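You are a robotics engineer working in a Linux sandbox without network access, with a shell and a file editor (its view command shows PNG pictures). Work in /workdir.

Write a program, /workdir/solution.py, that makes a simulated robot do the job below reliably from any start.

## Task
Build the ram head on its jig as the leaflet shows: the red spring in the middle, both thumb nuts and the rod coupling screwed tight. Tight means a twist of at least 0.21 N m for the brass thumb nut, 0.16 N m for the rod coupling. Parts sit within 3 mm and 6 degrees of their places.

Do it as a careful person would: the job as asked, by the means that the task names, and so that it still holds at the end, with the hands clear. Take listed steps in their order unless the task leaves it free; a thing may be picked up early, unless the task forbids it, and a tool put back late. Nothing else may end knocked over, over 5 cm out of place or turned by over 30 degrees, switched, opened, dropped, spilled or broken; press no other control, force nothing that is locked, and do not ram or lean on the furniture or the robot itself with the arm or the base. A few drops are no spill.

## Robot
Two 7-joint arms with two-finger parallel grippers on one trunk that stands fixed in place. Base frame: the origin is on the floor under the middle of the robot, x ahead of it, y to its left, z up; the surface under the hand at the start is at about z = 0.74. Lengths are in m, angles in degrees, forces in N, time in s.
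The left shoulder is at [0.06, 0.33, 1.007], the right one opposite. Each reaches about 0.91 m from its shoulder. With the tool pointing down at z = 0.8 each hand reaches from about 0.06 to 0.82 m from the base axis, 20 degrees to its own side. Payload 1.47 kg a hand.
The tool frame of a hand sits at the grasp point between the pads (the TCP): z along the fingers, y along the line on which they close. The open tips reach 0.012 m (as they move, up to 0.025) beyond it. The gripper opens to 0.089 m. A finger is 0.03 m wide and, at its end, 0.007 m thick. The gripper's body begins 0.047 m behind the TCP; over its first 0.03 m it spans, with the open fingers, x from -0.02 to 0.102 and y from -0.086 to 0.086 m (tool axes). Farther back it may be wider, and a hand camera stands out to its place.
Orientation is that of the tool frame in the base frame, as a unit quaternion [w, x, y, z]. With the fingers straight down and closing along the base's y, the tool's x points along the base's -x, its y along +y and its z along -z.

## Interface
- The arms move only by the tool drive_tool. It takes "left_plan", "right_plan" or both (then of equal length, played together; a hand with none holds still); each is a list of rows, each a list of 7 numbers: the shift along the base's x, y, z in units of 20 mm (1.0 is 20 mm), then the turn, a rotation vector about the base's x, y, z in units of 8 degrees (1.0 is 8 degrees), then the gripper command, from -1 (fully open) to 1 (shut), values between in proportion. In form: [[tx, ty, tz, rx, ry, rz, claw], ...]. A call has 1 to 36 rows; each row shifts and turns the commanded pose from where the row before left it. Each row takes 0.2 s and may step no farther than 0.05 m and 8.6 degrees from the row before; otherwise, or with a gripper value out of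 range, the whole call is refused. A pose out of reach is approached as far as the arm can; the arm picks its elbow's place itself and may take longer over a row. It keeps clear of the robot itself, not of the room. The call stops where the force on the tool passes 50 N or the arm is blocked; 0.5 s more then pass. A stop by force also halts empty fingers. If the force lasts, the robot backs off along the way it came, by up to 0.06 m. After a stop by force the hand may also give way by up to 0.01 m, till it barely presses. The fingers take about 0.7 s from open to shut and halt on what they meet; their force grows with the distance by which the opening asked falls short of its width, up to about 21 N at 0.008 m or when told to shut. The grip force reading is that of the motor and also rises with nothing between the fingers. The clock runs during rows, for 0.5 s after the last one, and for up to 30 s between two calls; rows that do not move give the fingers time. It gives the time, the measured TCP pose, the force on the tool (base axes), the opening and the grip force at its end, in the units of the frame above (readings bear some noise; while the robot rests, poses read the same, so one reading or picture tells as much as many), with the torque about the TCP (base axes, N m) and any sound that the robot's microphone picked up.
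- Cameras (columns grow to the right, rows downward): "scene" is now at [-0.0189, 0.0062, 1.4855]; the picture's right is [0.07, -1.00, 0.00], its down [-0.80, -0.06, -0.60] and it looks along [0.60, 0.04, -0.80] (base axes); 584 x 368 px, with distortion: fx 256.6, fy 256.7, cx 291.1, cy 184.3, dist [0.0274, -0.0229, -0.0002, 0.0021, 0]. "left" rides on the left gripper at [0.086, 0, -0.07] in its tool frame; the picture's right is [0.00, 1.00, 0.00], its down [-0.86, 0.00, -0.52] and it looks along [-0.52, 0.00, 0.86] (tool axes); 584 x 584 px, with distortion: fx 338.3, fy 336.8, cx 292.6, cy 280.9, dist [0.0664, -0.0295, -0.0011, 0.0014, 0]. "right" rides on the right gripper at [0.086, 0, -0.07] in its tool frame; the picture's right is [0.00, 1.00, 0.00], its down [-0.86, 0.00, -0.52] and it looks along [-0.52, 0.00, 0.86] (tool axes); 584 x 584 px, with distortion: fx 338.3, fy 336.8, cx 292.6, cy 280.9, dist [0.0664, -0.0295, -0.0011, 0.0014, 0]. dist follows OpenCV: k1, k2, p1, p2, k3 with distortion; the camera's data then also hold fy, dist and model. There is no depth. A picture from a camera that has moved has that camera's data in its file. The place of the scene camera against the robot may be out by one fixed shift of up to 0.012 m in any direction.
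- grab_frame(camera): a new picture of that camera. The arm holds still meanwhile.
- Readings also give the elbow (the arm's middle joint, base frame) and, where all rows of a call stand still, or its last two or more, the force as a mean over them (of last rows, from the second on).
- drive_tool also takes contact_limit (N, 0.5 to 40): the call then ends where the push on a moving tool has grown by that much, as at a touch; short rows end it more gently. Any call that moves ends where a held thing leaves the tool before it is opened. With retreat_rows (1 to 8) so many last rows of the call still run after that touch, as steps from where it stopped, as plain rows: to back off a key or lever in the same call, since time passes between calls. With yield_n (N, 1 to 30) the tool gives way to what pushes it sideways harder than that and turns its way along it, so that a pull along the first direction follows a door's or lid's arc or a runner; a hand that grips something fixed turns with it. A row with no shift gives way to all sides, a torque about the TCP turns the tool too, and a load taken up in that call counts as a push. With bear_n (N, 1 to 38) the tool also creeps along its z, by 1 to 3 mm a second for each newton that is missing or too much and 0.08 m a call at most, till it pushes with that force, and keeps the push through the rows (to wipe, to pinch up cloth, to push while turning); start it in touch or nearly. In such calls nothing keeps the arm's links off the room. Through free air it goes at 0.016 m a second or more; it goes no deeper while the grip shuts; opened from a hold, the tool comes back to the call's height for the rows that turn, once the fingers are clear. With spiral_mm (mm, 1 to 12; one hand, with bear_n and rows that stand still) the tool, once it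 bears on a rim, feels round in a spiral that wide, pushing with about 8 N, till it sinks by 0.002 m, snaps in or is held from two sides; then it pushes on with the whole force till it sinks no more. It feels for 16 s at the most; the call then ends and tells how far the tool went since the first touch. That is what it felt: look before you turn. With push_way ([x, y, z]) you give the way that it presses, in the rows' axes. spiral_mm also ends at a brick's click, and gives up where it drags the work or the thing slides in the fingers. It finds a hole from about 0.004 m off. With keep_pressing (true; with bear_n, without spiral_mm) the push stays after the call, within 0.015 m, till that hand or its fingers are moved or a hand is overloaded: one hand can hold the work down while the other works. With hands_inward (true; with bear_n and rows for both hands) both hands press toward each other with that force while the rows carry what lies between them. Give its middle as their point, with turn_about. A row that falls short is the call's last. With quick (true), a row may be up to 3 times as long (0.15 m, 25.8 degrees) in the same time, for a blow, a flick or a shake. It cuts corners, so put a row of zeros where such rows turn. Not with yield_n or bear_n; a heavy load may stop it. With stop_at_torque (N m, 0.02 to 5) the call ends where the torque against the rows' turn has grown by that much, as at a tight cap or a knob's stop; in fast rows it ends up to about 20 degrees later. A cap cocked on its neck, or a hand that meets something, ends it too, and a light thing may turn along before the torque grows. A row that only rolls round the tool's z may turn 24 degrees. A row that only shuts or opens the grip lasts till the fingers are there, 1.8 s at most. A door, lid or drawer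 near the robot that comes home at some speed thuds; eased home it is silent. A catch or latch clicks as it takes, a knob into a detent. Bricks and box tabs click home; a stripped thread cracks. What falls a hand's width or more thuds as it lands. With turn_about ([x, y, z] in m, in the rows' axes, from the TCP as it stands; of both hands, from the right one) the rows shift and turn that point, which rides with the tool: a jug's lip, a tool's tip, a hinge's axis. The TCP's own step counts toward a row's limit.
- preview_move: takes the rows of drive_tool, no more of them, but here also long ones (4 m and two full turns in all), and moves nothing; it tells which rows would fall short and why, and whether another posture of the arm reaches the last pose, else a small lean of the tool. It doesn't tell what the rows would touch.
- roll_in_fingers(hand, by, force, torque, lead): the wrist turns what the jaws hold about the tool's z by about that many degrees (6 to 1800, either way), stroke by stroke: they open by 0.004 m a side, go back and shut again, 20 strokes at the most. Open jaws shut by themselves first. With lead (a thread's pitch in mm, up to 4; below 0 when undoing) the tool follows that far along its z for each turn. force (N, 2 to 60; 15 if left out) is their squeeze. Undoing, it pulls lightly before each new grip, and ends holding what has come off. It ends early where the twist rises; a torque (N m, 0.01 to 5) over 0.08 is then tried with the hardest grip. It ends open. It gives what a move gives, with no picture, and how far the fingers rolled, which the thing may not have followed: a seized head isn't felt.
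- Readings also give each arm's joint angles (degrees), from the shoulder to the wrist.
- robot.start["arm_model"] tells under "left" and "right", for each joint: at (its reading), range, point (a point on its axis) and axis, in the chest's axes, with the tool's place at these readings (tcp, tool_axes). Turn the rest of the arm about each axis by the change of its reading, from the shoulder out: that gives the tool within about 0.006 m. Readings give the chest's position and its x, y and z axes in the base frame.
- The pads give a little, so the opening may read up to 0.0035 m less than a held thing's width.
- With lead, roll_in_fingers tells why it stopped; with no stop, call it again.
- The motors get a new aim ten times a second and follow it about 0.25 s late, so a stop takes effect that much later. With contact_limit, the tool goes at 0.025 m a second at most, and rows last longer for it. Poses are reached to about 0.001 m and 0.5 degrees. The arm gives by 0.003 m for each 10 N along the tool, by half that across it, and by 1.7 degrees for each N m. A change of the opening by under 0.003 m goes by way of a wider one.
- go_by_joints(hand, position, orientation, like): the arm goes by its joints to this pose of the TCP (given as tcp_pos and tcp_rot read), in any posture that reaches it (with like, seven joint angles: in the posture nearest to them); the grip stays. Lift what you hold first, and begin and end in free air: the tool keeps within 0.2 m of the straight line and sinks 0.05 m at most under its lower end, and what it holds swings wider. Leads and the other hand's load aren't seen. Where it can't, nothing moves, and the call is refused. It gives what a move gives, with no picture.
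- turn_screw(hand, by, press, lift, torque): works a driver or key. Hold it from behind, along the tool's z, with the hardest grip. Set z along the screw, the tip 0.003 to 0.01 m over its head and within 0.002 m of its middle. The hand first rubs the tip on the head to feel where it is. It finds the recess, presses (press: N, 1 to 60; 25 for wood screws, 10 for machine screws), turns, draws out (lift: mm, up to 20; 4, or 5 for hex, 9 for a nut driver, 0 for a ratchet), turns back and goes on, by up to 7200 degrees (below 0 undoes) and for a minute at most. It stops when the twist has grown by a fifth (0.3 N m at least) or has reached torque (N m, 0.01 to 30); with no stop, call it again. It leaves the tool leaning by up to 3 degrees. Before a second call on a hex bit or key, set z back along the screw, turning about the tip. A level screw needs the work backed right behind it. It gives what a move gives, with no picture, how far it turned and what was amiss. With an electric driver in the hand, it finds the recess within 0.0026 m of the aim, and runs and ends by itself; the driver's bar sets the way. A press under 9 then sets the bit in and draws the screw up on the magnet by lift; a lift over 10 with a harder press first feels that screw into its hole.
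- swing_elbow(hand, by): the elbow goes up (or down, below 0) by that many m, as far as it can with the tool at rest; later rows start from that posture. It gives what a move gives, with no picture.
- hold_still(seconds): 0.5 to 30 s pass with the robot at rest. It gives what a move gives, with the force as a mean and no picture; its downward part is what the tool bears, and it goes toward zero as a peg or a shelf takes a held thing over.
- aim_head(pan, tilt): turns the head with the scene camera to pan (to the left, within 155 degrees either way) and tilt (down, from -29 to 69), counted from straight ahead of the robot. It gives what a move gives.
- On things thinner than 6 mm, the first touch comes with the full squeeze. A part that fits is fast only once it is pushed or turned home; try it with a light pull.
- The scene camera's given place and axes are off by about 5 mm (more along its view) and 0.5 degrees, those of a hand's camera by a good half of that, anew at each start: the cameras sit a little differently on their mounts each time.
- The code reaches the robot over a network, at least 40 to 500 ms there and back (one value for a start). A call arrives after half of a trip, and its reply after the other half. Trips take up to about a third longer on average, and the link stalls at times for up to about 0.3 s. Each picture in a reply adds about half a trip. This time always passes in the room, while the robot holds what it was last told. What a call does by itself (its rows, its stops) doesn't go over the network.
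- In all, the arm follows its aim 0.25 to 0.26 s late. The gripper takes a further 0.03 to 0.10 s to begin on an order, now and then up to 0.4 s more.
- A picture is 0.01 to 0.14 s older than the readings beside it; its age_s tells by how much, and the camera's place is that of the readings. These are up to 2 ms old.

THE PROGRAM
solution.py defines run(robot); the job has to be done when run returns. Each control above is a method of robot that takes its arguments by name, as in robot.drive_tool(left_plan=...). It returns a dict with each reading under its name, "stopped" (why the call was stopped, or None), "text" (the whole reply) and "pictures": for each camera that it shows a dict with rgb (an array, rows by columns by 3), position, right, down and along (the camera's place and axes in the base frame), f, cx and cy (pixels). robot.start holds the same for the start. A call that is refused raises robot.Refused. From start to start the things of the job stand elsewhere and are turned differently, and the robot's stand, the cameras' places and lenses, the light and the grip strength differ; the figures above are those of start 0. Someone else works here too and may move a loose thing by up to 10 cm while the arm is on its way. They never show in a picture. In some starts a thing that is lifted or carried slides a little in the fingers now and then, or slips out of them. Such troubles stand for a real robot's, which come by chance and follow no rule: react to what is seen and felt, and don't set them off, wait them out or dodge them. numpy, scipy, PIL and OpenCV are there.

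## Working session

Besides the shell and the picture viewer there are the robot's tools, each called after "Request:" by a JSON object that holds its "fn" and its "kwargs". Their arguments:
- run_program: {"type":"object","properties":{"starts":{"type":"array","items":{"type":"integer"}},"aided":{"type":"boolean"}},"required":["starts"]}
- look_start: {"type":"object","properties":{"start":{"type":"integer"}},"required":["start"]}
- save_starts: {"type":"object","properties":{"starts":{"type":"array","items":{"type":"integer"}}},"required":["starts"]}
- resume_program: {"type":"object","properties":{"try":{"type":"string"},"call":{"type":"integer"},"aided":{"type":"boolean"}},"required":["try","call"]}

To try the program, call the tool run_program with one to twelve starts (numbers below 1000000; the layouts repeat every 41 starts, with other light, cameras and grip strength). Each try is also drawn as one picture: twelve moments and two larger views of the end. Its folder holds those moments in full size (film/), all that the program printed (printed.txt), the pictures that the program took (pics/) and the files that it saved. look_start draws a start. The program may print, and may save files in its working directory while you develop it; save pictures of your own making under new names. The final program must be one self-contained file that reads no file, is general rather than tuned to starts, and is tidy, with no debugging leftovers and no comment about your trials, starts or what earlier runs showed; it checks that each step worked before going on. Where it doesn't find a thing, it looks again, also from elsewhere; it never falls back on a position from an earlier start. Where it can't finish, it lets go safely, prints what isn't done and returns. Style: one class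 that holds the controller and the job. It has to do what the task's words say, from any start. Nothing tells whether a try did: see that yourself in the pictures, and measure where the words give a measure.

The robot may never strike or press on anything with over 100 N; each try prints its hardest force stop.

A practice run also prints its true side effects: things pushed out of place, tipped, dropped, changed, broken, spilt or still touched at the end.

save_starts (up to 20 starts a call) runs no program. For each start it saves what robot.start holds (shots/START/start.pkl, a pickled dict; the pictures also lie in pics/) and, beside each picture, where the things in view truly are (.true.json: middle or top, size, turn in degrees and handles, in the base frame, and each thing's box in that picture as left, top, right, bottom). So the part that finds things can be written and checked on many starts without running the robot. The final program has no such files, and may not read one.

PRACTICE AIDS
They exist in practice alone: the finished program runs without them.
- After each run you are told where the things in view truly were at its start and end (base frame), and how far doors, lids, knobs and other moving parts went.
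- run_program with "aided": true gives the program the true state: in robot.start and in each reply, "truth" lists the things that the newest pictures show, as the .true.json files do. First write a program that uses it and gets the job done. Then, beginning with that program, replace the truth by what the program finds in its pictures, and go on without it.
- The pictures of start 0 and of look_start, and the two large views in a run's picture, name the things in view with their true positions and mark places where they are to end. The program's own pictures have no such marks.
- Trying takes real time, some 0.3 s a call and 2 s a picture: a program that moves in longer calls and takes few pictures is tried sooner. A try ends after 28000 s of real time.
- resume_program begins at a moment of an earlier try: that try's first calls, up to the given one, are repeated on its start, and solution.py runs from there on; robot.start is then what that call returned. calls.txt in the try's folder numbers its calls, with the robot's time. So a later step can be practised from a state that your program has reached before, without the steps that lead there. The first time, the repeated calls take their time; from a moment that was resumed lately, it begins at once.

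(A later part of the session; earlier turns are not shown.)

```bash
cd /workdir; ls; ls dev; wc -l dev/p*.py; cat dev/p0_head.py
```

```text
dev
dev_bak010
pics
runs
shots
solution.py
start0
a1.py
a2.py
a3.py
a4.py
a5.py
a6.py
a7.py
ba.py
ba0.npy
ba1.npy
ba2.py
base.py
build.sh
clean.py
dbg.py
dt.sh
ed.py
ex1.py
ex2.py
ex3.py
ex4.py
ex5.py
ex6.py
jigs.py
lay.py
meas.py
mech.py
ov.py
p0_head.py
p1_motion.py
p2_vision.py
p3_plan.py
p4_job.py
prof.py
rl.py
sm.sh
t0.py
t1.py
t2.py
tp.py
tv.py
util.py
vis0.py
  290 dev/p0_head.py
  145 dev/p1_motion.py
  482 dev/p2_vision.py
  174 dev/p3_plan.py
  334 dev/p4_job.py
   45 dev/prof.py
 1470 total
"""Build the press ram head on its jig, step by step as the leaflet shows.

The hand cameras survey the bench and are calibrated on the jig. Each part is then looked at
closely, taken with a grip that clears its neighbours, felt into its seat and checked there.
"""

import itertools
from functools import lru_cache, partial
from types import SimpleNamespace as Record

import cv2
import numpy as np
from numpy.linalg import inv, norm
from scipy import ndimage
from scipy.optimize import least_squares
from scipy.spatial.transform import Rotation

MM = 0.001
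AHEAD, LEFT, UP = np.eye(3)

# The robot.
SIDE = {"right": -1, "left": 1}
SHOULDER = {hand: np.array([0.06, 0.33 * side, 1.007]) for hand, side in SIDE.items()}
UPPER_ARM, FOREARM, FOREARM_BEND = 0.2977, 0.351, np.radians(12.8)
WRIST_BACK, WRIST_OFFSET, REACH = 0.247, 0.076, 0.9
FULL_GAP = 89 * MM
DOWN = np.diag([-1.0, 1.0, -1.0])
TILTS = (0, 1, 2, 3, 4, 5, 7, 9, 12, 16, 20, 25, 30, 35, 45, 50, 55, -5, -10, -15, -20, -25, -35, -45)

# Handling: the height from which a part is looked at, how much wider than a part the fingers
# open on the bench and on the jig, where the hands pass parts, and what such a stop costs.
HOVER = 65 * MM
PICK_PLAY, SEAT_PLAY = 14 * MM, 5 * MM
HANDOVER, STOP_COST = (0.46, 0.0), 2.5
TRIES_A_SEAT = 10

# Where a hole is felt for, in mm along and across the fingers' pads and in degrees of turn.
PROBES = [(0, 0, 0), (0, 0, 0), (1.8, 0, 0), (-1.8, 0, 0), (0, 1.5, 0), (0, -1.5, 0),
          (0, 0, 1.3), (0, 0, -1.3), (3.8, 0, 0), (-3.8, 0, 0)]

# Views of the bench (the camera's x and distance from the middle, and the tool's tilt), and
# of the jig (the wrist's turn, the tool's tilt, and how far short of the jig the camera aims).
BENCH_VIEWS = [(0.55, 0.47, 12), (0.55, 0.28, 12), (0.55, 0.09, 12),
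               (0.71, 0.09, 35), (0.71, 0.28, 35), (0.71, 0.47, 35)]
JIG_VIEWS = [(80, 0, 0.07), (0, 30, 0.02), (-80, 0, 0.07), (-130, 0, 0.06)]

# Fitting: by what share a shape may look too large or small, and the weight of a whole
# outline in one picture (per square pixel) against what was known before.
SIZE_DOUBT, EDGE_TRUST = 0.025, 80.0

# The bench, and the part of it that is mapped (x and y limits).
BENCH_Z = 0.74
AREA = (0.15, 1.15, -0.8, 0.8)
RACK_TOP, CROCKERY_TOP = 32 * MM, 0.13
LEAFLET_HALF, LEAFLET_SLOPE, LEAFLET_TOP = 0.31, 2.9, 0.28

# The jig; heights count from the bench.
GUIDE_TOP, GUIDE_RADIUS = 52 * MM, 76 * MM
HOLE_RING, HOLE_RADIUS = 41.5 * MM, 8.5 * MM
STUD_TOP = 109.5 * MM
FOOT_HALF, FOOT_TOP = 88 * MM, 11 * MM
HOLES = [(0.0, 0.0)] + [(HOLE_RING * np.cos(a), HOLE_RING * np.sin(a))
                        for a in np.radians(np.arange(0, 360, 60))]
STUDS = [(0.0, -62 * MM), (0.0, 62 * MM)]
THREAD_PITCH_MM = 1.25


def shape(body, holes=(), face=0, grip=0, colour="grey", count=0):
    """A turned part, in mm: stacked cylinders (radius, bottom, top) and holes (x, y, radius).

    The holes open in the top of cylinder `face`; the fingers hold cylinder `grip`.
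    """
    body = np.array(body, float) * MM
    return Record(body=body, holes=np.array(holes, float).reshape(-1, 3) * MM, face=body[face],
                  grip=body[grip], width=2 * body[grip, 0], middle=body[grip, 1:].mean() * UP,
                  height=body[:, 2].max(), radius=body[:, 0].max(), colour=colour, count=count)


SHAPES = {
    "punch": shape([(6, 0, 2.8), (8, 2.8, 39), (10.8, 39, 49), (4.5, 49, 57), (2.8, 57, 59.5)],
                   face=2, grip=2, count=7),
    "red spring": shape([(9.8, 0, 25)], [(0, 0, 5)], colour="red", count=1),
    "yellow spring": shape([(9.8, 0, 25)], [(0, 0, 5)], colour="yellow", count=6),
    "sleeve": shape([(8.8, 0, 36)], [(0, 0, 4.7)], count=2),
    "back plate": shape([(75.7, 0, 7), (13.8, 7, 29), (4, 29, 40.5)],
                        [(0, 62, 5), (0, -62, 5)], grip=1, count=1),
    "thumb nut": shape([(8.4, 0, 5), (13.4, 5, 16)], [(0, 0, 4.8)], face=1, grip=1,
                       colour="yellow", count=2),
    "coupling": shape([(15, 0, 18), (6.5, 18, 28), (10.9, 28, 34)], face=2, count=1),
    "guide": shape([(75.6, 42, 51.2)], [(x / MM, y / MM, 8.5) for x, y in HOLES]),
    "hole": shape([(8.5, 51.1, 51.2)]),
    "stud": shape([(4, 52, 109)]),
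}
PARTS = [kind for kind, form in SHAPES.items() if form.count]

# The leaflet's steps. Heights of the part's foot, in mm: where it ends, where the hand takes
# it to, where it meets the hole or stud, and how low it must be before the fingers may open.
# Last comes the twist that is asked for.
STEPS = [
    ("punch", HOLES, 13, 22, 52, 32, None),
    ("red spring", HOLES[:1], 62, 62, 73, 67, None),
    ("yellow spring", HOLES[1:], 62, 62, 73, 67, None),
    ("sleeve", STUDS, 52, 52, 109.5, 62, None),
    ("back plate", HOLES[:1], 88, 88, 109.5, 93, None),
    ("thumb nut", STUDS, 95, 95, 109.5, 104.5, 0.21),
    ("coupling", HOLES[:1], 117, 117, 129, 126, 0.16),
]


def unit(v):
    return v / norm(v, axis=-1, keepdims=True)


def frame(position=(0.0, 0.0, 0.0), rotation=np.eye(3)):
    pose = np.eye(4)
    pose[:3, :3], pose[:3, 3] = rotation, position
    return pose


def carry(pose, points):
    """Points given in a pose's axes, expressed in its parent's."""
    return np.asarray(points) @ pose[:3, :3].T + pose[:3, 3]


def turn(vector):
    return Rotation.from_rotvec(vector).as_matrix()


def spin(degrees):
    return frame(rotation=turn(np.radians(degrees) * UP))


def spins(slant):
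    """The turns of a part about its axis that keep the fingers' closing line level."""
    return HALF_TURNS if 45 < slant < 135 else ALL_TURNS


ALL_TURNS = np.array([spin(angle) for angle in range(0, 360, 10)])
HALF_TURNS = ALL_TURNS[::18]


def raised(pose, height):
    return frame(height * UP) @ pose


def nudge(pose, twist, pivot):
    """Shift a pose by twist[:3] and turn it by twist[3:] about a pivot."""
    rotation = turn(twist[3:])
    return frame(pivot + twist[:3] + rotation @ (pose[:3, 3] - pivot), rotation @ pose[:3, :3])


def slide(direction):
    return np.r_[direction, 0.0, 0.0, 0.0]


def swivel(axis):
    return np.r_[0.0, 0.0, 0.0, axis]


def attitude(yaw, tilt, roll=0.0):
    """Tool axes: fingers down, leant about their closing line (camera up), then yawed."""
    return Rotation.from_euler("ZYX", [yaw, tilt, roll], degrees=True).as_matrix() @ DOWN


def lean(pose):
    """Degrees by which a pose's z axis is off the vertical."""
    return np.degrees(np.arccos(np.clip(pose[2, 2], -1.0, 1.0)))


def lies(pose):
    return 45 < lean(pose) < 135


def apart(a, b):
    """Level distance between two points."""
    return float(np.hypot(a[0] - b[0], a[1] - b[1]))


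def disc(radius):
    return cv2.getStructuringElement(cv2.MORPH_ELLIPSE, (2 * radius + 1,) * 2)


def bearing(hand, point):
    """The direction of a point from a shoulder, in degrees."""
    return np.degrees(np.arctan2(point[1] - SHOULDER[hand][1], point[0] - SHOULDER[hand][0]))


def wrist_turn(hand, tools):
    """For tool poses: the degrees by which the camera is turned from facing outward."""
    heading = np.degrees(np.arctan2(-tools[:, 0, 1], tools[:, 1, 1]))
    return (heading - bearing(hand, tools[:, :3, 3].T)) % 360 - 180


def arm_reach(hand, tools):
    """For tool poses: the arm's reach to spare, and whether its posture is a sound one."""
    axis = tools[:, :3, 2]
    wrist = flange = tools[:, :3, 3] - WRIST_BACK * axis - SHOULDER[hand]
    for _ in range(3):
        span, outward = norm(wrist, axis=1), unit(wrist * [1, 1, 0])
        sag = np.arccos(np.clip((span ** 2 + FOREARM ** 2 - UPPER_ARM ** 2) / (2 * span * FOREARM), -1, 1))
        pitch = (np.arcsin(wrist[:, 2] / span) - sag - FOREARM_BEND)[:, None]
        forearm = np.cos(pitch) * outward + np.sin(pitch) * UP
        straight = (forearm * axis).sum(1)
        offset = unit(forearm - straight[:, None] * axis)
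        wrist = flange - WRIST_OFFSET * offset
    sound = ((straight < 0.96) & (span > 0.22) & (axis[:, 2] < -0.55) & (tools[:, 2, 0] > -0.73)
             & ((offset * outward).sum(1) > 0) & ((offset * tools[:, :3, 0]).sum(1) > -0.7)
             & (abs(wrist_turn(hand, tools)) < 135) & (SIDE[hand] * flange[:, 1] > -0.5))
    return UPPER_ARM + FOREARM - norm(wrist, axis=1), sound


def tip_depth(gap):
    """How far the fingertips reach beyond the TCP; their links swing on an arc."""
    return np.sqrt(0.055 ** 2 - (gap / 2 - 0.009) ** 2) - 0.030


def finger_boxes(gap):
    """Both fingers as boxes (low corner, high corner) in the tool's axes."""
    sections = np.array([(15, 7.5, 0, 21), (16, 11, 19, 38), (18, 21, 36, 52), (18, 35, 50, 72)]) * MM
    return [np.sort([(-half, side * gap / 2, tip_depth(gap) - end),
                     (half, side * (gap / 2 + thick), tip_depth(gap) - start)], axis=0)
            for half, thick, start, end in sections for side in (1, -1)]


@lru_cache(maxsize=None)
def gripper_points(gap_mm):
    """Points all over the fingers, the gripper's body, its camera and the wrist."""
    boxes = [(box, 5 * MM) for box in finger_boxes(gap_mm * MM)]
    boxes += [(np.array(box) * MM, step * MM) for box, step in (
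        ([(-24, -64, -80), (24, 64, -45)], 7), ([(-36, -58, -150), (36, 58, -80)], 9),
        ([(-60, -25, -160), (-36, 25, -102)], 9), ([(-45, -45, -210), (45, 45, -150)], 15),
        ([(70, -18, -92), (105, 18, -58)], 7), ([(36, -18, -125), (116, 18, -72)], 8),
        ([(-105, -105, -290), (105, 105, -210)], 25))]
    points = []
    for (low, high), step in boxes:
        axes = [np.linspace(a, b, int(np.ceil((b - a) / step)) + 1) for a, b in zip(low, high)]
        block = np.stack(np.meshgrid(*axes), -1).reshape(-1, 3)
        points.append(block[(np.isclose(block, low) | np.isclose(block, high)).any(1)])
    return np.concatenate(points)


@lru_cache(maxsize=None)
def part_points(kind):
    """Points on the rims of a part, in its own axes."""
    angle = np.linspace(0, 2 * np.pi, 32, endpoint=False)
    return np.concatenate([np.c_[r * np.cos(angle), r * np.sin(angle), np.full(32, z)]
                           for r, bottom, top in SHAPES[kind].body for z in (bottom, top)])


def resting(kind, x, y, floor, slant=0.0, heading=0.0):
    """A part's pose with its grip band over a point and its lowest rim on a floor."""
    rotation = Rotation.from_euler("ZY", [heading, slant], degrees=True).as_matrix()
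    middle = rotation @ SHAPES[kind].middle
    lowest = (part_points(kind) @ rotation[2]).min()
    return frame([x - middle[0], y - middle[1], floor - lowest], rotation)


def lying_slant(kind):
    """A lying punch rests on its head and its foot; the other parts lie level."""
    return 85.6 if kind == "punch" else 90.0


@lru_cache(maxsize=None)
def grips(kind, slant):
    """The ways to take a part that rests at a slant, as (cost, hold), cheapest first.

    A good grip is upright, well inside the pads, long on the part and clear of the floor.
    """
    form = SHAPES[kind]
    tip = tip_depth(form.width)
    band = np.arange(*form.grip[1:], 0.5 * MM)[:, None] * UP
    toes = np.array([(15 * MM, 0, tip), (-15 * MM, 0, tip)])
    ledge = max((top for radius, _, top in form.body if 2 * radius > form.width), default=0.0)
    found = []
    for tilt, lay, across, depth in itertools.product(
            TILTS, {slant, -slant}, (0, 5, -5, 9, -9), (12, 8.5, 6.5, 5, 3.5, 2, 0, -2, -5)):
        rotation, up = attitude(0, tilt - lay).T, attitude(0, tilt)[2]
        hold = frame([across * MM, 0, tip - depth * MM] - rotation @ form.middle, rotation)
        x, _, z = carry(hold, band).T
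        length = 0.5 * ((abs(x) < 14 * MM) & (z < tip)).sum()
        toe = ((toes @ up).min() - (carry(hold, part_points(kind)) @ up).min() - ledge) / MM
        if length >= 4 and toe >= 2:
            found.append((0.07 * abs(tilt) + 0.06 * abs(across) + 0.2 * max(min(len(band) / 2 - 2, 13) - length, 0)
                          + 0.5 * max(3.9 - toe, 0) + 0.04 * abs(depth + len(band) / 4 - 17), hold))
    return sorted(found, key=lambda grip: grip[0])


def fit_to_screw(kind, hold):
    """Whether a held part lies so nearly on the tool's axis that the wrist can screw it."""
    return lean(hold) > 174.5 and abs(carry(hold, SHAPES[kind].middle)[0]) < 2.5 * MM
```

```bash
cd /workdir; cat dev/p1_motion.py; cat dev/p3_plan.py
```

```text
class RamHeadBuilder:
    """The robot's controller and its job. A step that goes wrong raises RuntimeError.

    Parts and seats are records with a kind and a pose; a pose's origin is the part's foot.
    A hold is a part's pose in the tool's axes.
    """

    def __init__(self, robot):
        self.robot, self.readings = robot, robot.start
        self.camera_in_tool = {
            hand: inv(self.tool(hand)) @ self.camera_pose(robot.start["pictures"][hand]) for hand in SIDE}
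        self.mount_error = {hand: np.eye(4) for hand in SIDE}
        self.opening = dict.fromkeys(SIDE, FULL_GAP)
        self.mat = {}
        self.jig, self.bench = None, BENCH_Z
        self.relief = np.full(self.grid(MM, 0.0).shape[:2], BENCH_Z, np.float32)
        self.on_mat = np.ones(self.relief.shape, bool)
        self.loose, self.seats, self.failed, self.ghosts = [], [], [], []
        self.load = None
        self.hand = None
        self.scans = 0

    @property
    def fitted(self):
        return [seat for seat in self.seats if seat.filled]

    # ------------------------------------------------------------------ moving

    def tool(self, hand):
        w, x, y, z = self.readings[f"{hand}_tcp_rot"]
        return frame(self.readings[f"{hand}_tcp_pos"], Rotation.from_quat([x, y, z, w]).as_matrix())

    def gap(self, hand):
        return self.readings[f"{hand}_finger_gap"]

    def stance(self, hand, pose=None):
        """A tool pose, by default the present one, as x, y, z, yaw, tilt and roll.

        The yaw is counted so that going straight between stances keeps the wrist in its range.
        """
        wrist = self.readings[f"{hand}_joint angles"][6] if pose is None else 0.0
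        pose = self.tool(hand) if pose is None else pose
        angles = Rotation.from_matrix(pose[:3, :3] @ DOWN).as_euler("ZYX", degrees=True)
        near = bearing(hand, pose[:3, 3]) + SIDE[hand] * (wrist + 180)
        angles[0] += 360 * round((near - angles[0]) / 360)
        return np.r_[pose[:3, 3], angles]

    @staticmethod
    def waypoints(stances, stride):
        """Tool poses along straight lines through stances, each within a row of the last."""
        way = [stances[0]]
        for goal in stances[1:]:
            change = goal - way[-1]
            count = int(np.ceil(max(norm(change[:3]) / stride, norm(change[3:]) / 7.8, 1)))
            way += list(np.linspace(way[-1], goal, count + 1)[1:])
        return np.array([frame(stance[:3], attitude(*stance[3:])) for stance in way])

    def command(self, control, **arguments):
        """Use a control of the robot; returns why it stopped early, if it did."""
        self.readings = getattr(self.robot, control)(**arguments)
        if self.load and self.gap(self.load.hand) < 0.7 * SHAPES[self.load.kind].width:
            self.load = None
            raise RuntimeError("the part slipped out of the fingers")
        return self.readings["stopped"]

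    def play(self, hand, steps, **options):
        """Drive a hand by steps, each a shift in m and a rotation vector in degrees."""
        claw = float(np.clip(1 - 2 * self.opening[hand] / FULL_GAP, -1, 1))
        rows = [[*np.round(step / np.repeat([0.02, 8.0], 3), 4).tolist(), claw] for step in steps]
        for first in range(0, len(rows), 36):
            stopped = self.command("drive_tool", **{f"{hand}_plan": rows[first:first + 36]}, **options)
            if stopped:
                return stopped
        return None

    def drive(self, hand, stances, stride, **options):
        poses = self.waypoints([self.stance(hand), *stances], stride)
        turns = Rotation.from_matrix(poses[1:, :3, :3] @ np.swapaxes(poses[:-1, :3, :3], 1, 2))
        return self.play(hand, np.c_[np.diff(poses[:, :3, 3], axis=0), turns.as_rotvec(degrees=True)],
                         **options)

    def move(self, hand, *stances, stride=40 * MM):
        """Move through free air, and make sure that the hand has arrived."""
        for _ in range(2):
            stopped = self.drive(hand, stances, stride)
            if stopped:
                raise RuntimeError(f"the {hand} arm was stopped: {stopped}")
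            miss, stances = self.stance(hand) - stances[-1], stances[-1:]
            if norm(miss[:3]) < 8 * MM and norm(miss[3:]) < 3:
                return
        raise RuntimeError(f"the {hand} arm fell short of its goal")

    def feel(self, hand, goal, limit):
        """Go slowly to a pose nearby; true if a push of `limit` N ended the move."""
        here, there = self.stance(hand), self.stance(hand, goal)
        there[3] += 360 * round((here[3] - there[3]) / 360)
        return self.drive(hand, [there], 20 * MM, contact_limit=limit) is not None

    def rise(self, hand, height):
        """Go straight up to a height, unless the hand is there already."""
        stance = self.stance(hand)
        if stance[2] < height - 3 * MM:
            stance[2] = height
            self.move(hand, stance, stride=20 * MM)

    def set_fingers(self, hand, opening):
        self.opening[hand] = opening
        self.play(hand, np.zeros((1, 6)))

    def travel(self, hand, goal, opening=None):
        """Take a hand to a pose: straight up, across over all that is on the way, and down."""
        start, goal = self.stance(hand), self.stance(hand, goal)
        body = gripper_points(round(max(self.gap(hand), opening or 0.0) / MM))
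        if self.load and self.load.hand == hand:
            body = np.r_[body, carry(self.load.hold, part_points(self.load.kind))]
        ground = np.maximum(cv2.dilate(self.terrain(), disc(12)), self.bench + SHAPES["punch"].height + 4 * MM)
        middle = (start + goal) / 2
        inward = np.r_[unit(SHOULDER[hand][:2] - middle[:2]), np.zeros(4)]
        ways = []
        for pull in (0.0, 0.05, 0.12, 0.2):
            way = np.array([start, middle + pull * inward, goal])
            poses = self.waypoints(way, 20 * MM)
            cruise = (poses[:, 2, 3] - self.headroom(poses, body, [ground])[0]).max() + 8 * MM
            way[:, 2] = np.maximum(way[:, 2], cruise)
            overreach = max(0.0, -arm_reach(hand, self.waypoints(way, 20 * MM))[0].min())
            ways.append((cruise + 0.3 * pull + 20 * overreach, way))
        way = min(ways, key=lambda option: option[0])[1]
        self.rise(hand, way[0, 2])
        self.opening[hand] = self.opening[hand] if opening is None else opening
        self.move(hand, *way[1:])
        if way[2, 2] > goal[2] + 3 * MM and self.drive(hand, [goal], 20 * MM, contact_limit=8):
            raise RuntimeError(f"the {hand} hand met something on its way down")

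    def park(self, hand):
        side = SIDE[hand]
        self.travel(hand, frame([0.33, 0.45 * side, 1.05], attitude(90 * side, 0)))

    def engage(self, hand):
        """Make a hand the working one; the other gets out of its way."""
        if self.hand != hand:
            self.park(next(other for other in SIDE if other != hand))
            self.hand = hand


    # ------------------------------------------------------------------ the map of the bench

    def cells(self, points):
        """Indices into the millimetre maps for points in the base frame."""
        index = ((points[..., :2] - np.float32([AREA[0], AREA[2]])) / MM + 0.5).astype(np.int32)
        return tuple(np.clip(index[..., i], 0, size - 1) for i, size in enumerate(self.relief.shape))

    def stamp(self, heights, points):
        """Raise a height map to the top of a convex body that is given by points."""
        rows, columns = self.cells(points)
        patch = heights[rows.min():rows.max() + 1, columns.min():columns.max() + 1]
        hull = cv2.convexHull(np.c_[columns - columns.min(), rows - rows.min()])
        inside = cv2.fillConvexPoly(np.zeros(patch.shape, np.uint8), hull, 1) > 0
        patch[inside] = np.maximum(patch[inside], points[:, 2].max())

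    def stamp_parts(self, heights, parts):
        for part in parts:
            for rims in np.split(carry(part.pose, part_points(part.kind)), len(SHAPES[part.kind].body)):
                self.stamp(heights, rims)
        return heights

    def terrain(self, without=None):
        """The height of everything on the bench."""
        return self.stamp_parts(self.relief.copy(), [p for p in self.loose + self.fitted if p is not without])

    def map_bench(self, views):
        """Map the mat and the heights of what covers it: jig, rack, leaflet and crockery."""
        shown, seen = self.colour_votes(views, self.grid(4 * MM, self.bench), "mat")
        covered = cv2.resize(shown / (seen + 0.5), self.relief.shape[::-1]) < 0.2
        jig = np.zeros_like(self.relief)
        self.stamp(jig, carry(self.jig, [(a * FOOT_HALF, b * FOOT_HALF, FOOT_TOP) for a in (1, -1) for b in (1, -1)]))
        self.stamp_parts(jig, [Record(kind="guide", pose=self.jig)]
                         + [Record(kind="stud", pose=self.jig @ frame([*stud, 0.0])) for stud in STUDS])
        covered &= self.stamp_parts(jig.copy(), self.loose) == 0
        covered = cv2.morphologyEx(covered.view(np.uint8), cv2.MORPH_OPEN, np.ones((41, 41))) > 0
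        points = self.grid(MM, 0.0)[..., :2]
        x, y = np.moveaxis(points - self.jig[:2, 3], -1, 0)
        behind = covered & (x > FOOT_HALF + 25 * MM)
        leaflet = behind & (abs(y) < LEAFLET_HALF)
        slope = np.minimum(LEAFLET_SLOPE * (np.cumsum(leaflet, axis=0) + 10) * MM, LEAFLET_TOP)
        heights = np.select([leaflet, behind, covered], [slope, CROCKERY_TOP, RACK_TOP])
        self.relief = np.maximum(self.bench + heights, jig).astype(np.float32)
        beyond = ~ndimage.binary_fill_holes(~covered) & ~behind
        self.on_mat = (cv2.dilate(beyond.view(np.uint8), np.ones((61, 61)))
                       | cv2.dilate(behind.view(np.uint8), np.ones((25, 25)))) == 0
        self.on_mat &= np.min([norm(points - shoulder[:2], axis=2) for shoulder in SHOULDER.values()], 0) < REACH

    def headroom(self, tools, body, terrains):
        """For each terrain and tool pose: how far above it the lowest of some points stays."""
        tools = tools.astype(np.float32)
        points = body.astype(np.float32) @ np.swapaxes(tools[:, :3, :3], 1, 2) + tools[:, None, :3, 3]
        cells = self.cells(points)
        return [(points[..., 2] - terrain[cells]).min(1) for terrain in terrains]

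    def free_spots(self, kind, terrain):
        """Roomy places on the mat, near the middle between the arms, to set a part down."""
        free = (terrain < self.bench + MM) & self.on_mat
        room = cv2.distanceTransform(free.view(np.uint8), cv2.DIST_L2, 5)[::10, ::10] * MM
        room -= SHAPES[kind].radius
        points = self.grid(MM, 0.0)[::10, ::10, :2]
        merit = np.where(room > 30 * MM, np.minimum(room, 0.09), -np.inf)
        merit -= 0.25 * norm(points - HANDOVER, axis=2)
        spots = []
        while len(spots) < 5 and merit.max() > -np.inf:
            spots.append(points.reshape(-1, 2)[merit.argmax()])
            merit[norm(points - spots[-1], axis=2) < 0.08] = -np.inf
        return spots

    # ------------------------------------------------------------------ planning

    def surroundings(self, without=None):
        """The terrain, widened by the clearances that the gripper needs and that it likes."""
        terrain = self.terrain(without)
        return [cv2.dilate(terrain, disc(width)) for width in (2, 4, 7)]

    def rate(self, hand, tools, lift, opening, terrains):
        """The cost of working at each of some tool poses and `lift` above them; inf if it can't."""
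        (low, able), (high, able_above) = (arm_reach(hand, raised(tools, h)) for h in (0.0, lift))
        spare = np.minimum(low, high)
        able &= able_above & (spare > 3 * MM)
        cost = np.where(able, 0.1 * np.maximum(18 - spare / MM, 0), np.inf)
        if able.any():
            rooms = self.headroom(tools[able], gripper_points(round(opening / MM)), terrains)
            for room, penalty in zip(rooms, (np.inf, 1.3, 0.7)):
                cost[able] += np.where(room < 1.9 * MM, penalty, 0.0)
        for failed in self.failed:
            alike = (tools[:, :3, :3] * failed[:3, :3]).sum((1, 2)) > 2.8
            cost += 1.5 * (alike & (norm(tools[:, :3, 3] - failed[:3, 3], axis=1) < 20 * MM))
        return cost

    def rate_placing(self, hand, kind, target, hold, terrains):
        """Tool poses that put a held part at a target, turned any way, and their costs."""
        tools = raised(target.pose, target.short) @ spins(lean(target.pose)) @ inv(hold)
        cost = self.rate(hand, tools, target.lift, SHAPES[kind].width + target.play, terrains)
        if target.twist:
            cost += 0.01 * abs(wrist_turn(hand, tools)) if fit_to_screw(kind, hold) else np.inf
        return tools, cost

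    def plan(self, kind, pose, target, terrains, bound=np.inf):
        """The cheapest way to take a part from a pose to a target, if it costs under a bound."""
        best = None
        hands = [hand for hand in SIDE
                 if max(apart(p[:3, 3], SHOULDER[hand]) for p in (pose, target.pose)) < REACH]
        for base, hold in grips(kind, round(lean(pose))):
            if base >= bound:
                break
            for hand in hands:
                puts, put_costs = self.rate_placing(hand, kind, target, hold, terrains)
                if base + put_costs.min() >= bound:
                    continue
                picks = pose @ spins(lean(pose)) @ inv(hold)
                costs = self.rate(hand, picks, HOVER, SHAPES[kind].width + PICK_PLAY, terrains)
                here, there = (wrist_turn(hand, tools) for tools in (picks, puts))
                now = wrist_turn(hand, self.tool(hand)[None]) if hand == self.hand else 0.0
                costs += base + 0.5 * (hand != self.hand) + 0.003 * abs(here - now)
                costs = costs[:, None] + put_costs + 0.002 * abs(here[:, None] - there)
                if target.keyed:
                    costs[np.subtract.outer(*map(np.arange, costs.shape)) % (len(puts) // 2) > 0] = np.inf
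                if costs.min() < bound:
                    i, j = np.unravel_index(costs.argmin(), costs.shape)
                    bound = costs.min()
                    best = Record(hand=hand, pick=picks[i], put=puts[j], hold=hold, target=target, cost=bound)
        return best

    def stopover(self, kind, spot, slant=0.0, heading=0.0):
        """A target on the bench."""
        return Record(kind=kind, pose=resting(kind, *spot, self.bench, slant, heading), lift=HOVER,
                      short=0.0, play=PICK_PLAY, twist=None, keyed=False, on_jig=False)

    def detour(self, part, seat, terrains, bound):
        """The first move of a way to a seat by a stop on the bench.

        A stop lets the other hand or a better grip take over. A part that has fallen over is
        stood up there, or first laid down where there is room to stand it up.
        """
        kind, best = part.kind, None
        spots = self.free_spots(kind, terrains[0])
        for spot in spots:
            stop = self.stopover(kind, spot)
            onward = self.plan(kind, stop.pose, seat, terrains, min(bound - STOP_COST, 9.0))
            first = onward and self.plan(kind, part.pose, stop, terrains, bound - STOP_COST - onward.cost)
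            if first:
                best, bound = first, first.cost + onward.cost + STOP_COST - 0.3
        if best or lean(part.pose) < 45:
            return best
        for spot, heading in itertools.product(spots, range(0, 360, 45)):
            stop = self.stopover(kind, spot, lying_slant(kind), heading)
            first = self.plan(kind, part.pose, stop, terrains, 9.0)
            if first and self.plan(kind, stop.pose, self.stopover(kind, spot), terrains, 9.0):
                return first
        return None

    def choose(self, seat):
        """The loose part to take next for a seat, and the move to make with it."""
        parts = sorted((part for part in self.loose if part.kind == seat.kind),
                       key=lambda part: apart(part.pose[:3, 3], seat.pose[:3, 3]))
        if not parts:
            raise RuntimeError(f"no loose {seat.kind} was found")
        parts = [part for part in parts if lean(part.pose) < 45] or parts
        best, bound = None, np.inf
        for part in parts:
            if lean(part.pose) < 45:
                move = self.plan(part.kind, part.pose, seat, self.surroundings(part), min(bound, 12.0))
                if move:
                    best, bound = (part, move), move.cost
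        if bound > STOP_COST + 1.5:
            for part in parts:
                move = self.detour(part, seat, self.surroundings(part), bound)
                if move:
                    return part, move
        if not best:
            raise RuntimeError(f"no way was found to bring a {seat.kind} to its seat")
        return best
```

```bash
cd /workdir; cat dev/p4_job.py
```

```text
    # ------------------------------------------------------------------ looking around

    def view_from(self, hand, eye, yaw, tilt):
        """A picture from a place, or from as near to it as the arm reaches."""
        rotation = attitude(yaw, tilt)
        goal = frame(eye - rotation @ self.camera_in_tool[hand][:3, 3], rotation)
        while arm_reach(hand, goal[None])[0][0] < 15 * MM:
            goal[:2, 3] += 10 * MM * unit(SHOULDER[hand][:2] - goal[:2, 3])
        self.engage(hand)
        self.travel(hand, goal, FULL_GAP)
        return self.look(hand)

    def view_jig(self, hand, wrist, tilt, short, level=GUIDE_TOP):
        """A close picture of the jig, aimed at a level above the bench."""
        middle = self.jig[:3, 3]
        yaw = bearing(hand, middle) + SIDE[hand] * (180 + wrist)
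        sight = attitude(yaw, tilt) @ [-0.38, 0, 0.925]
        aim = middle + level * UP + short * unit((SHOULDER[hand] - middle) * [1, 1, 0])
        return self.view_from(hand, aim + 0.2 * sight / sight[2], yaw, tilt)

    def hands(self):
        return sorted(SIDE, key=lambda hand: hand != self.hand)

    def scan(self):
        """Pictures of the whole bench, taken from a little elsewhere each time."""
        dx, dy = 0.04 * np.sin(np.array([2.4, 4.1]) * self.scans)
        self.scans += 1
        return [self.view_from(hand, np.array([x + dx, SIDE[hand] * y + dy, 1.08]), SIDE[hand] * 180, tilt)
                for hand in self.hands() for x, y, tilt in BENCH_VIEWS]

    def survey(self):
        """Find the jig, calibrate the cameras on it, lay out its seats and find the parts."""
        views = self.scan()
        self.learn_mat(views)
        self.jig, self.loose = self.find_jig(views), []
        if self.jig is None:
            raise RuntimeError("the jig was not found")
        views += [self.view_jig(hand, *view) for hand in self.hands() for view in JIG_VIEWS]
        self.calibrate(views)
        for kind in ("punch", "yellow spring"):
            self.accept(self.find_standing(kind, views), 0.4)
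        self.calibrate(views, self.loose)
        self.seats = [
            Record(kind=kind, step=step, pose=self.jig @ frame([x, y, end * MM]), short=(goal - end) * MM,
                   entry=(entry - goal) * MM, release=(release - goal) * MM,
                   lift=max((entry + 22) * MM, STUD_TOP + 15 * MM) - goal * MM,
                   play=SEAT_PLAY, twist=twist, keyed=kind == "back plate", on_jig=True,
                   filled=False, tight=False, move=None, tries=0)
            for step, (kind, places, end, goal, entry, release, twist) in enumerate(STEPS) for x, y in places]
        self.find_parts(views)

    def seen_height(self, seat, view):
        """How far above its seat a view shows a part, or None if it shows none there."""
        form = SHAPES[seat.kind]
        floor = seat.pose[2, 3] + max(form.face[2] - 12 * MM, 0.0)
        travel = (seat.release if seat.twist else 0.0) / 2
        freedoms = self.level_freedoms(1.2 * MM, 0.6 * MM) + [(slide(UP), travel + 4 * MM, MM)]
        pose, score = self.fit(seat.kind, raised(seat.pose, travel), [view], freedoms, floor)
        height = pose[2, 3] - seat.pose[2, 3]
        there = (score > 0.3 and self.colour_share(seat.kind, pose, [view]) > 0.4
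                 and apart(pose[:3, 3], seat.pose[:3, 3]) < 2.5 * MM and -4 * MM < height < 2 * travel + 2.8 * MM)
        return height if there else None

    def inspect(self, seats):
        """See which of some seats hold their parts, looking from other sides where in doubt."""
        level = max(seat.pose[2, 3] + SHAPES[seat.kind].height for seat in seats) - self.bench
        for place in [None] + JIG_VIEWS[:3]:
            view = self.view_jig(self.hand, *place, level) if place else self.look(self.hand)
            heights = [self.seen_height(seat, view) for seat in seats]
            for seat, height in zip(seats, heights):
                if height is not None:
                    seat.filled, seat.height = True, height
            seats = [seat for seat, height in zip(seats, heights)
                     if height is None or seat.tight and height > 2.5 * MM]
            if not seats:
                return True
        for seat in seats:
            seat.filled, seat.tight = seat.filled and seat.tight and seat.height > 2.5 * MM, False
        return False

    def exposed(self):
        """The fitted parts that no later part covers."""
        return [seat for seat in self.fitted if not any(
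            other.step > seat.step and apart(other.pose[:3, 3], seat.pose[:3, 3]) < SHAPES[other.kind].radius
            for other in self.fitted)]

    # ------------------------------------------------------------------ handling a part

    def pick(self, part, move):
        """Look closely at a part and take it; returns where it is to end, or None if it has moved."""
        hand, form = move.hand, SHAPES[part.kind]
        self.engage(hand)
        self.travel(hand, raised(move.pick, HOVER), form.width + PICK_PLAY)
        view = self.look(hand)
        pose, score = self.fit_resting(part.kind, part.pose, [view], 12 * MM)
        if score < (0.33 if lies(pose) else 0.25) or self.colour_share(part.kind, pose, [view]) < 0.4:
            self.ghosts.append(part.pose[:3, 3])
            raise RuntimeError(f"the {part.kind} is not where it was seen")
        grasp, part.pose = pose @ inv(part.pose) @ move.pick, pose
        if apart(grasp[:3, 3], move.pick[:3, 3]) > 4 * MM:
            return None
        for height in (20 * MM, 0.0):
            if self.feel(hand, raised(grasp, height), 6):
                self.failed.append(grasp)
                raise RuntimeError(f"the fingers met something beside the {part.kind}")
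        self.set_fingers(hand, 0.0)
        if not -3.5 * MM < self.gap(hand) - form.width < 2.5 * MM:
            self.failed.append(grasp)
            self.set_fingers(hand, form.width + PICK_PLAY)
            raise RuntimeError(f"the fingers did not shut on the {part.kind}")
        if part.kind != "back plate":
            pose = grasp @ move.hold
        # The pads centre the part between them and set it parallel to themselves.
        hold = inv(self.tool(hand)) @ pose
        middle, axis = carry(hold, form.middle), hold[:3, 2]
        hold = nudge(hold, np.r_[-middle[1] * LEFT, -axis[1] * np.cross(axis, LEFT)], middle)
        self.load = Record(kind=part.kind, hand=hand, hold=hold)
        self.loose = [other for other in self.loose if other is not part]
        return move.put @ inv(grasp) @ pose

    def held_pose(self):
        return self.tool(self.load.hand) @ self.load.hold

    def check_hold(self):
        """Look at the part in the fingers; true if it has slid there, which is then noted."""
        hand, kind = self.load.hand, self.load.kind
        view = self.look(hand)
        across = self.tool(hand)[:3, 1]
        (_, unmoved), (pose, score) = (
            self.fit(kind, self.held_pose(), [view], [(slide(np.cross(UP, across)), along * MM, MM),
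                                                      (slide(UP), down * MM, MM), (swivel(across), angle, 0.04)])
            for along, down, angle in ((1.5, 1.5, 0.04), (3, 14, 0.44)))
        slid = score > max(unmoved + 0.08, 0.2)
        if slid:
            self.load.hold = inv(self.tool(hand)) @ pose
        return slid

    def lower(self, end, height, limit):
        """Bring the held part to a height over an end pose; true if a touch came first."""
        held = self.held_pose()
        miss = Rotation.from_matrix(end[:3, :3] @ held[:3, :3].T).as_rotvec()[2]
        change = np.r_[end[:3, 3] + height * UP - held[:3, 3], miss * UP]
        return self.feel(self.load.hand, nudge(self.tool(self.load.hand), change, held[:3, 3]), limit)

    def insert(self, seat, end):
        """Feel the held part into its hole or onto its stud, deep enough to be let go."""
        hand = self.load.hand

        def height():
            return self.held_pose()[2, 3] - end[2, 3]

        if any(self.lower(end, seat.entry + above * MM, 5) for above in (22, 11)):
            return False
        across = self.tool(hand)[:3, 1]
        for x, y, angle in PROBES:
            if angle and not seat.keyed:
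                continue
            aim = nudge(end, np.r_[MM * (x * np.cross(UP, across) + y * across), np.radians(angle) * UP], end[:3, 3])
            self.lower(aim, seat.entry + 3 * MM, 8)
            self.lower(aim, -MM, 4)
            for _ in range(2):
                if seat.release < height() < seat.entry - 5 * MM:
                    self.feel(hand, raised(self.tool(hand), -height() - MM), 8)
            if height() < seat.release:
                return True
        # A punch is held so far from its foot that the spiral would tip it in the fingers.
        if seat.kind != "punch":
            self.lower(end, seat.entry + 3 * MM, 8)
            self.lower(end, -MM, 4)
            self.play(hand, np.zeros((3, 6)), bear_n=7, spiral_mm=4, push_way=[0, 0, -1])
        return height() < seat.release

    def touch_down(self, end):
        """Lower the held part until it rests on the bench."""
        if self.lower(end, 12 * MM, 5):
            return False
        self.lower(end, -4 * MM, 3)
        return self.held_pose()[2, 3] - end[2, 3] < 5 * MM

    def place(self, target, end):
        """Bring the held part to its end pose on a target and let go, or screw it on."""
        hand, kind = self.load.hand, self.load.kind
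        opening = SHAPES[kind].width + target.play
        self.travel(hand, raised(end, target.lift) @ inv(self.load.hold))
        if self.check_hold():
            tool = end @ inv(self.load.hold)
            if (self.rate(hand, tool[None], target.lift, opening, self.surroundings())[0] == np.inf
                    or target.twist and not fit_to_screw(kind, self.load.hold)):
                raise RuntimeError(f"the {kind} has slid too far in the fingers")
            self.move(hand, self.stance(hand, raised(tool, target.lift)))
        if not (self.insert(target, end) if target.on_jig else self.touch_down(end)):
            self.failed.append(end @ inv(self.load.hold))
            raise RuntimeError(f"the {kind} would not go down at its place")
        tool, self.load = end @ inv(self.load.hold), None
        if target.on_jig:
            target.filled, target.move = True, Record(hand=hand, put=tool)
        else:
            self.loose.append(Record(kind=kind, pose=end))
        if target.twist:
            self.screw(target)
        else:
            self.set_fingers(hand, opening)
        self.rise(hand, tool[2, 3] + target.lift)

    def put_away(self):
        """Set the held part down on a free spot, standing if the way it is held allows."""
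        hand, kind, hold = self.load.hand, self.load.kind, self.load.hold
        terrains = self.surroundings()
        lying = [(lying_slant(kind), heading) for heading in range(0, 360, 45) if kind != "back plate"]
        for way, spot in itertools.product([(0, 0)] + lying, self.free_spots(kind, terrains[0])):
            stop = self.stopover(kind, spot, *way)
            tools, costs = self.rate_placing(hand, kind, stop, hold, terrains)
            if costs.min() < 1.5:
                return self.place(stop, tools[costs.argmin()] @ hold)
        raise RuntimeError(f"there is no place to set the {kind} down")

    # ------------------------------------------------------------------ screwing

    def measure_twist(self, hand, enough):
        """Turn on in small steps with a full grip; returns the highest twist that lasted."""
        opening, axis, twists = self.opening[hand], self.tool(hand)[:3, 2], [0.0, 0.0]
        self.set_fingers(hand, 0.0)
        best = 0.0
        while len(twists) < 24 and best < enough:
            self.play(hand, [np.r_[0, 0, 0, 1.7 * axis]])
            twists.append(-np.dot(self.readings[f"{hand}_wrist_torque"], axis))
            best = max(best, np.mean(twists[-3:]))
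        self.set_fingers(hand, opening)
        return best

    def screw(self, seat):
        """Run the part between the fingers down its thread, until its twist is measured as tight."""
        hand, twists = seat.move.hand, []
        for _ in range(9):
            stopped = self.command("roll_in_fingers", hand=hand, by=1800, force=60,
                                   lead=THREAD_PITCH_MM, torque=seat.twist + 0.04)
            self.opening[hand] = self.gap(hand)
            if stopped and "twist" not in stopped:
                raise RuntimeError(f"screwing the {seat.kind} was stopped: {stopped}")
            height = self.tool(hand)[2, 3] - seat.move.put[2, 3]
            if stopped or height < 0.5 * MM:
                twists.append(self.measure_twist(hand, seat.twist + 0.035))
                if twists[-1] > seat.twist and height > 3.5 * MM:
                    twists = []
                    self.command("roll_in_fingers", hand=hand, by=-360, force=60, lead=-THREAD_PITCH_MM)
                elif max(twists) > seat.twist + (0.02 if len(twists) < 3 else 0.0):
                    seat.tight = True
                    return
        raise RuntimeError(f"the {seat.kind} did not come tight")

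    def screw_on(self, seat):
        """Go back to a part that sits loosely on its thread, and screw it tight."""
        hand, above = seat.move.hand, raised(seat.move.put, seat.lift)
        self.engage(hand)
        self.travel(hand, above, SHAPES[seat.kind].width + PICK_PLAY)
        if self.feel(hand, raised(seat.move.put, max(seat.height, 0.0)), 6):
            raise RuntimeError(f"the fingers met something beside the {seat.kind}")
        self.screw(seat)
        self.rise(hand, above[2, 3])

    # ------------------------------------------------------------------ the job

    def undone(self):
        return [seat for seat in self.seats if not seat.filled or seat.twist and not seat.tight]

    def advance(self):
        """Make one move toward filling the next seat, and check it."""
        seat = self.undone()[0]
        if seat.filled:
            self.screw_on(seat)
        else:
            part, move = self.choose(seat)
            end = self.pick(part, move)
            if end is None:
                return
            self.place(move.target, end)
        if seat.filled:
            step_done = all(other.step > seat.step for other in self.undone())
            if not self.inspect(self.exposed() if step_done else [seat]):
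                raise RuntimeError("a part is not seen on its seat")

    def recover(self):
        """After a setback: set down what is held, and see afresh where everything is."""
        if self.load:
            self.put_away()
        if self.exposed():
            self.inspect(self.exposed())
        self.find_parts(self.scan())
        seat = self.undone()[0]
        if seat.move and not seat.filled and self.missing(seat.kind):
            self.inspect([seat])

    def withdraw(self):
        """Let go of anything that is still held, and take both hands clear."""
        for action in (self.put_away, *[partial(self.park, hand) for hand in self.hands()]):
            try:
                if self.load or action != self.put_away:
                    action()
            except (RuntimeError, self.robot.Refused) as trouble:
                print(f"While withdrawing: {trouble}")
            if self.load:
                hand, self.load = self.load.hand, None
                self.set_fingers(hand, self.gap(hand) + PICK_PLAY)

    def build(self):
        """Fill the seats in the leaflet's order, recovering from setbacks as long as it helps."""
        unsure = False
        while self.undone() or not self.seats:
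            if self.seats:
                self.undone()[0].tries += 1
            if self.undone()[0].tries > TRIES_A_SEAT if self.seats else self.scans >= 3:
                break
            try:
                if not self.seats:
                    self.survey()
                elif unsure:
                    self.recover()
                if self.undone():
                    self.advance()
                unsure = False
            except (RuntimeError, self.robot.Refused) as trouble:
                print(f"Setback: {trouble}")
                unsure = True
        self.withdraw()
        left = [f"{seat.kind} ({'not tight' if seat.filled else 'not fitted'})" for seat in self.undone()]
        if not self.seats:
            print("Not done: the jig could not be located, so nothing was built.")
        else:
            print(f"Not done: {', '.join(left)}." if left else "The ram head is built.")


def run(robot):
    RamHeadBuilder(robot).build()
```

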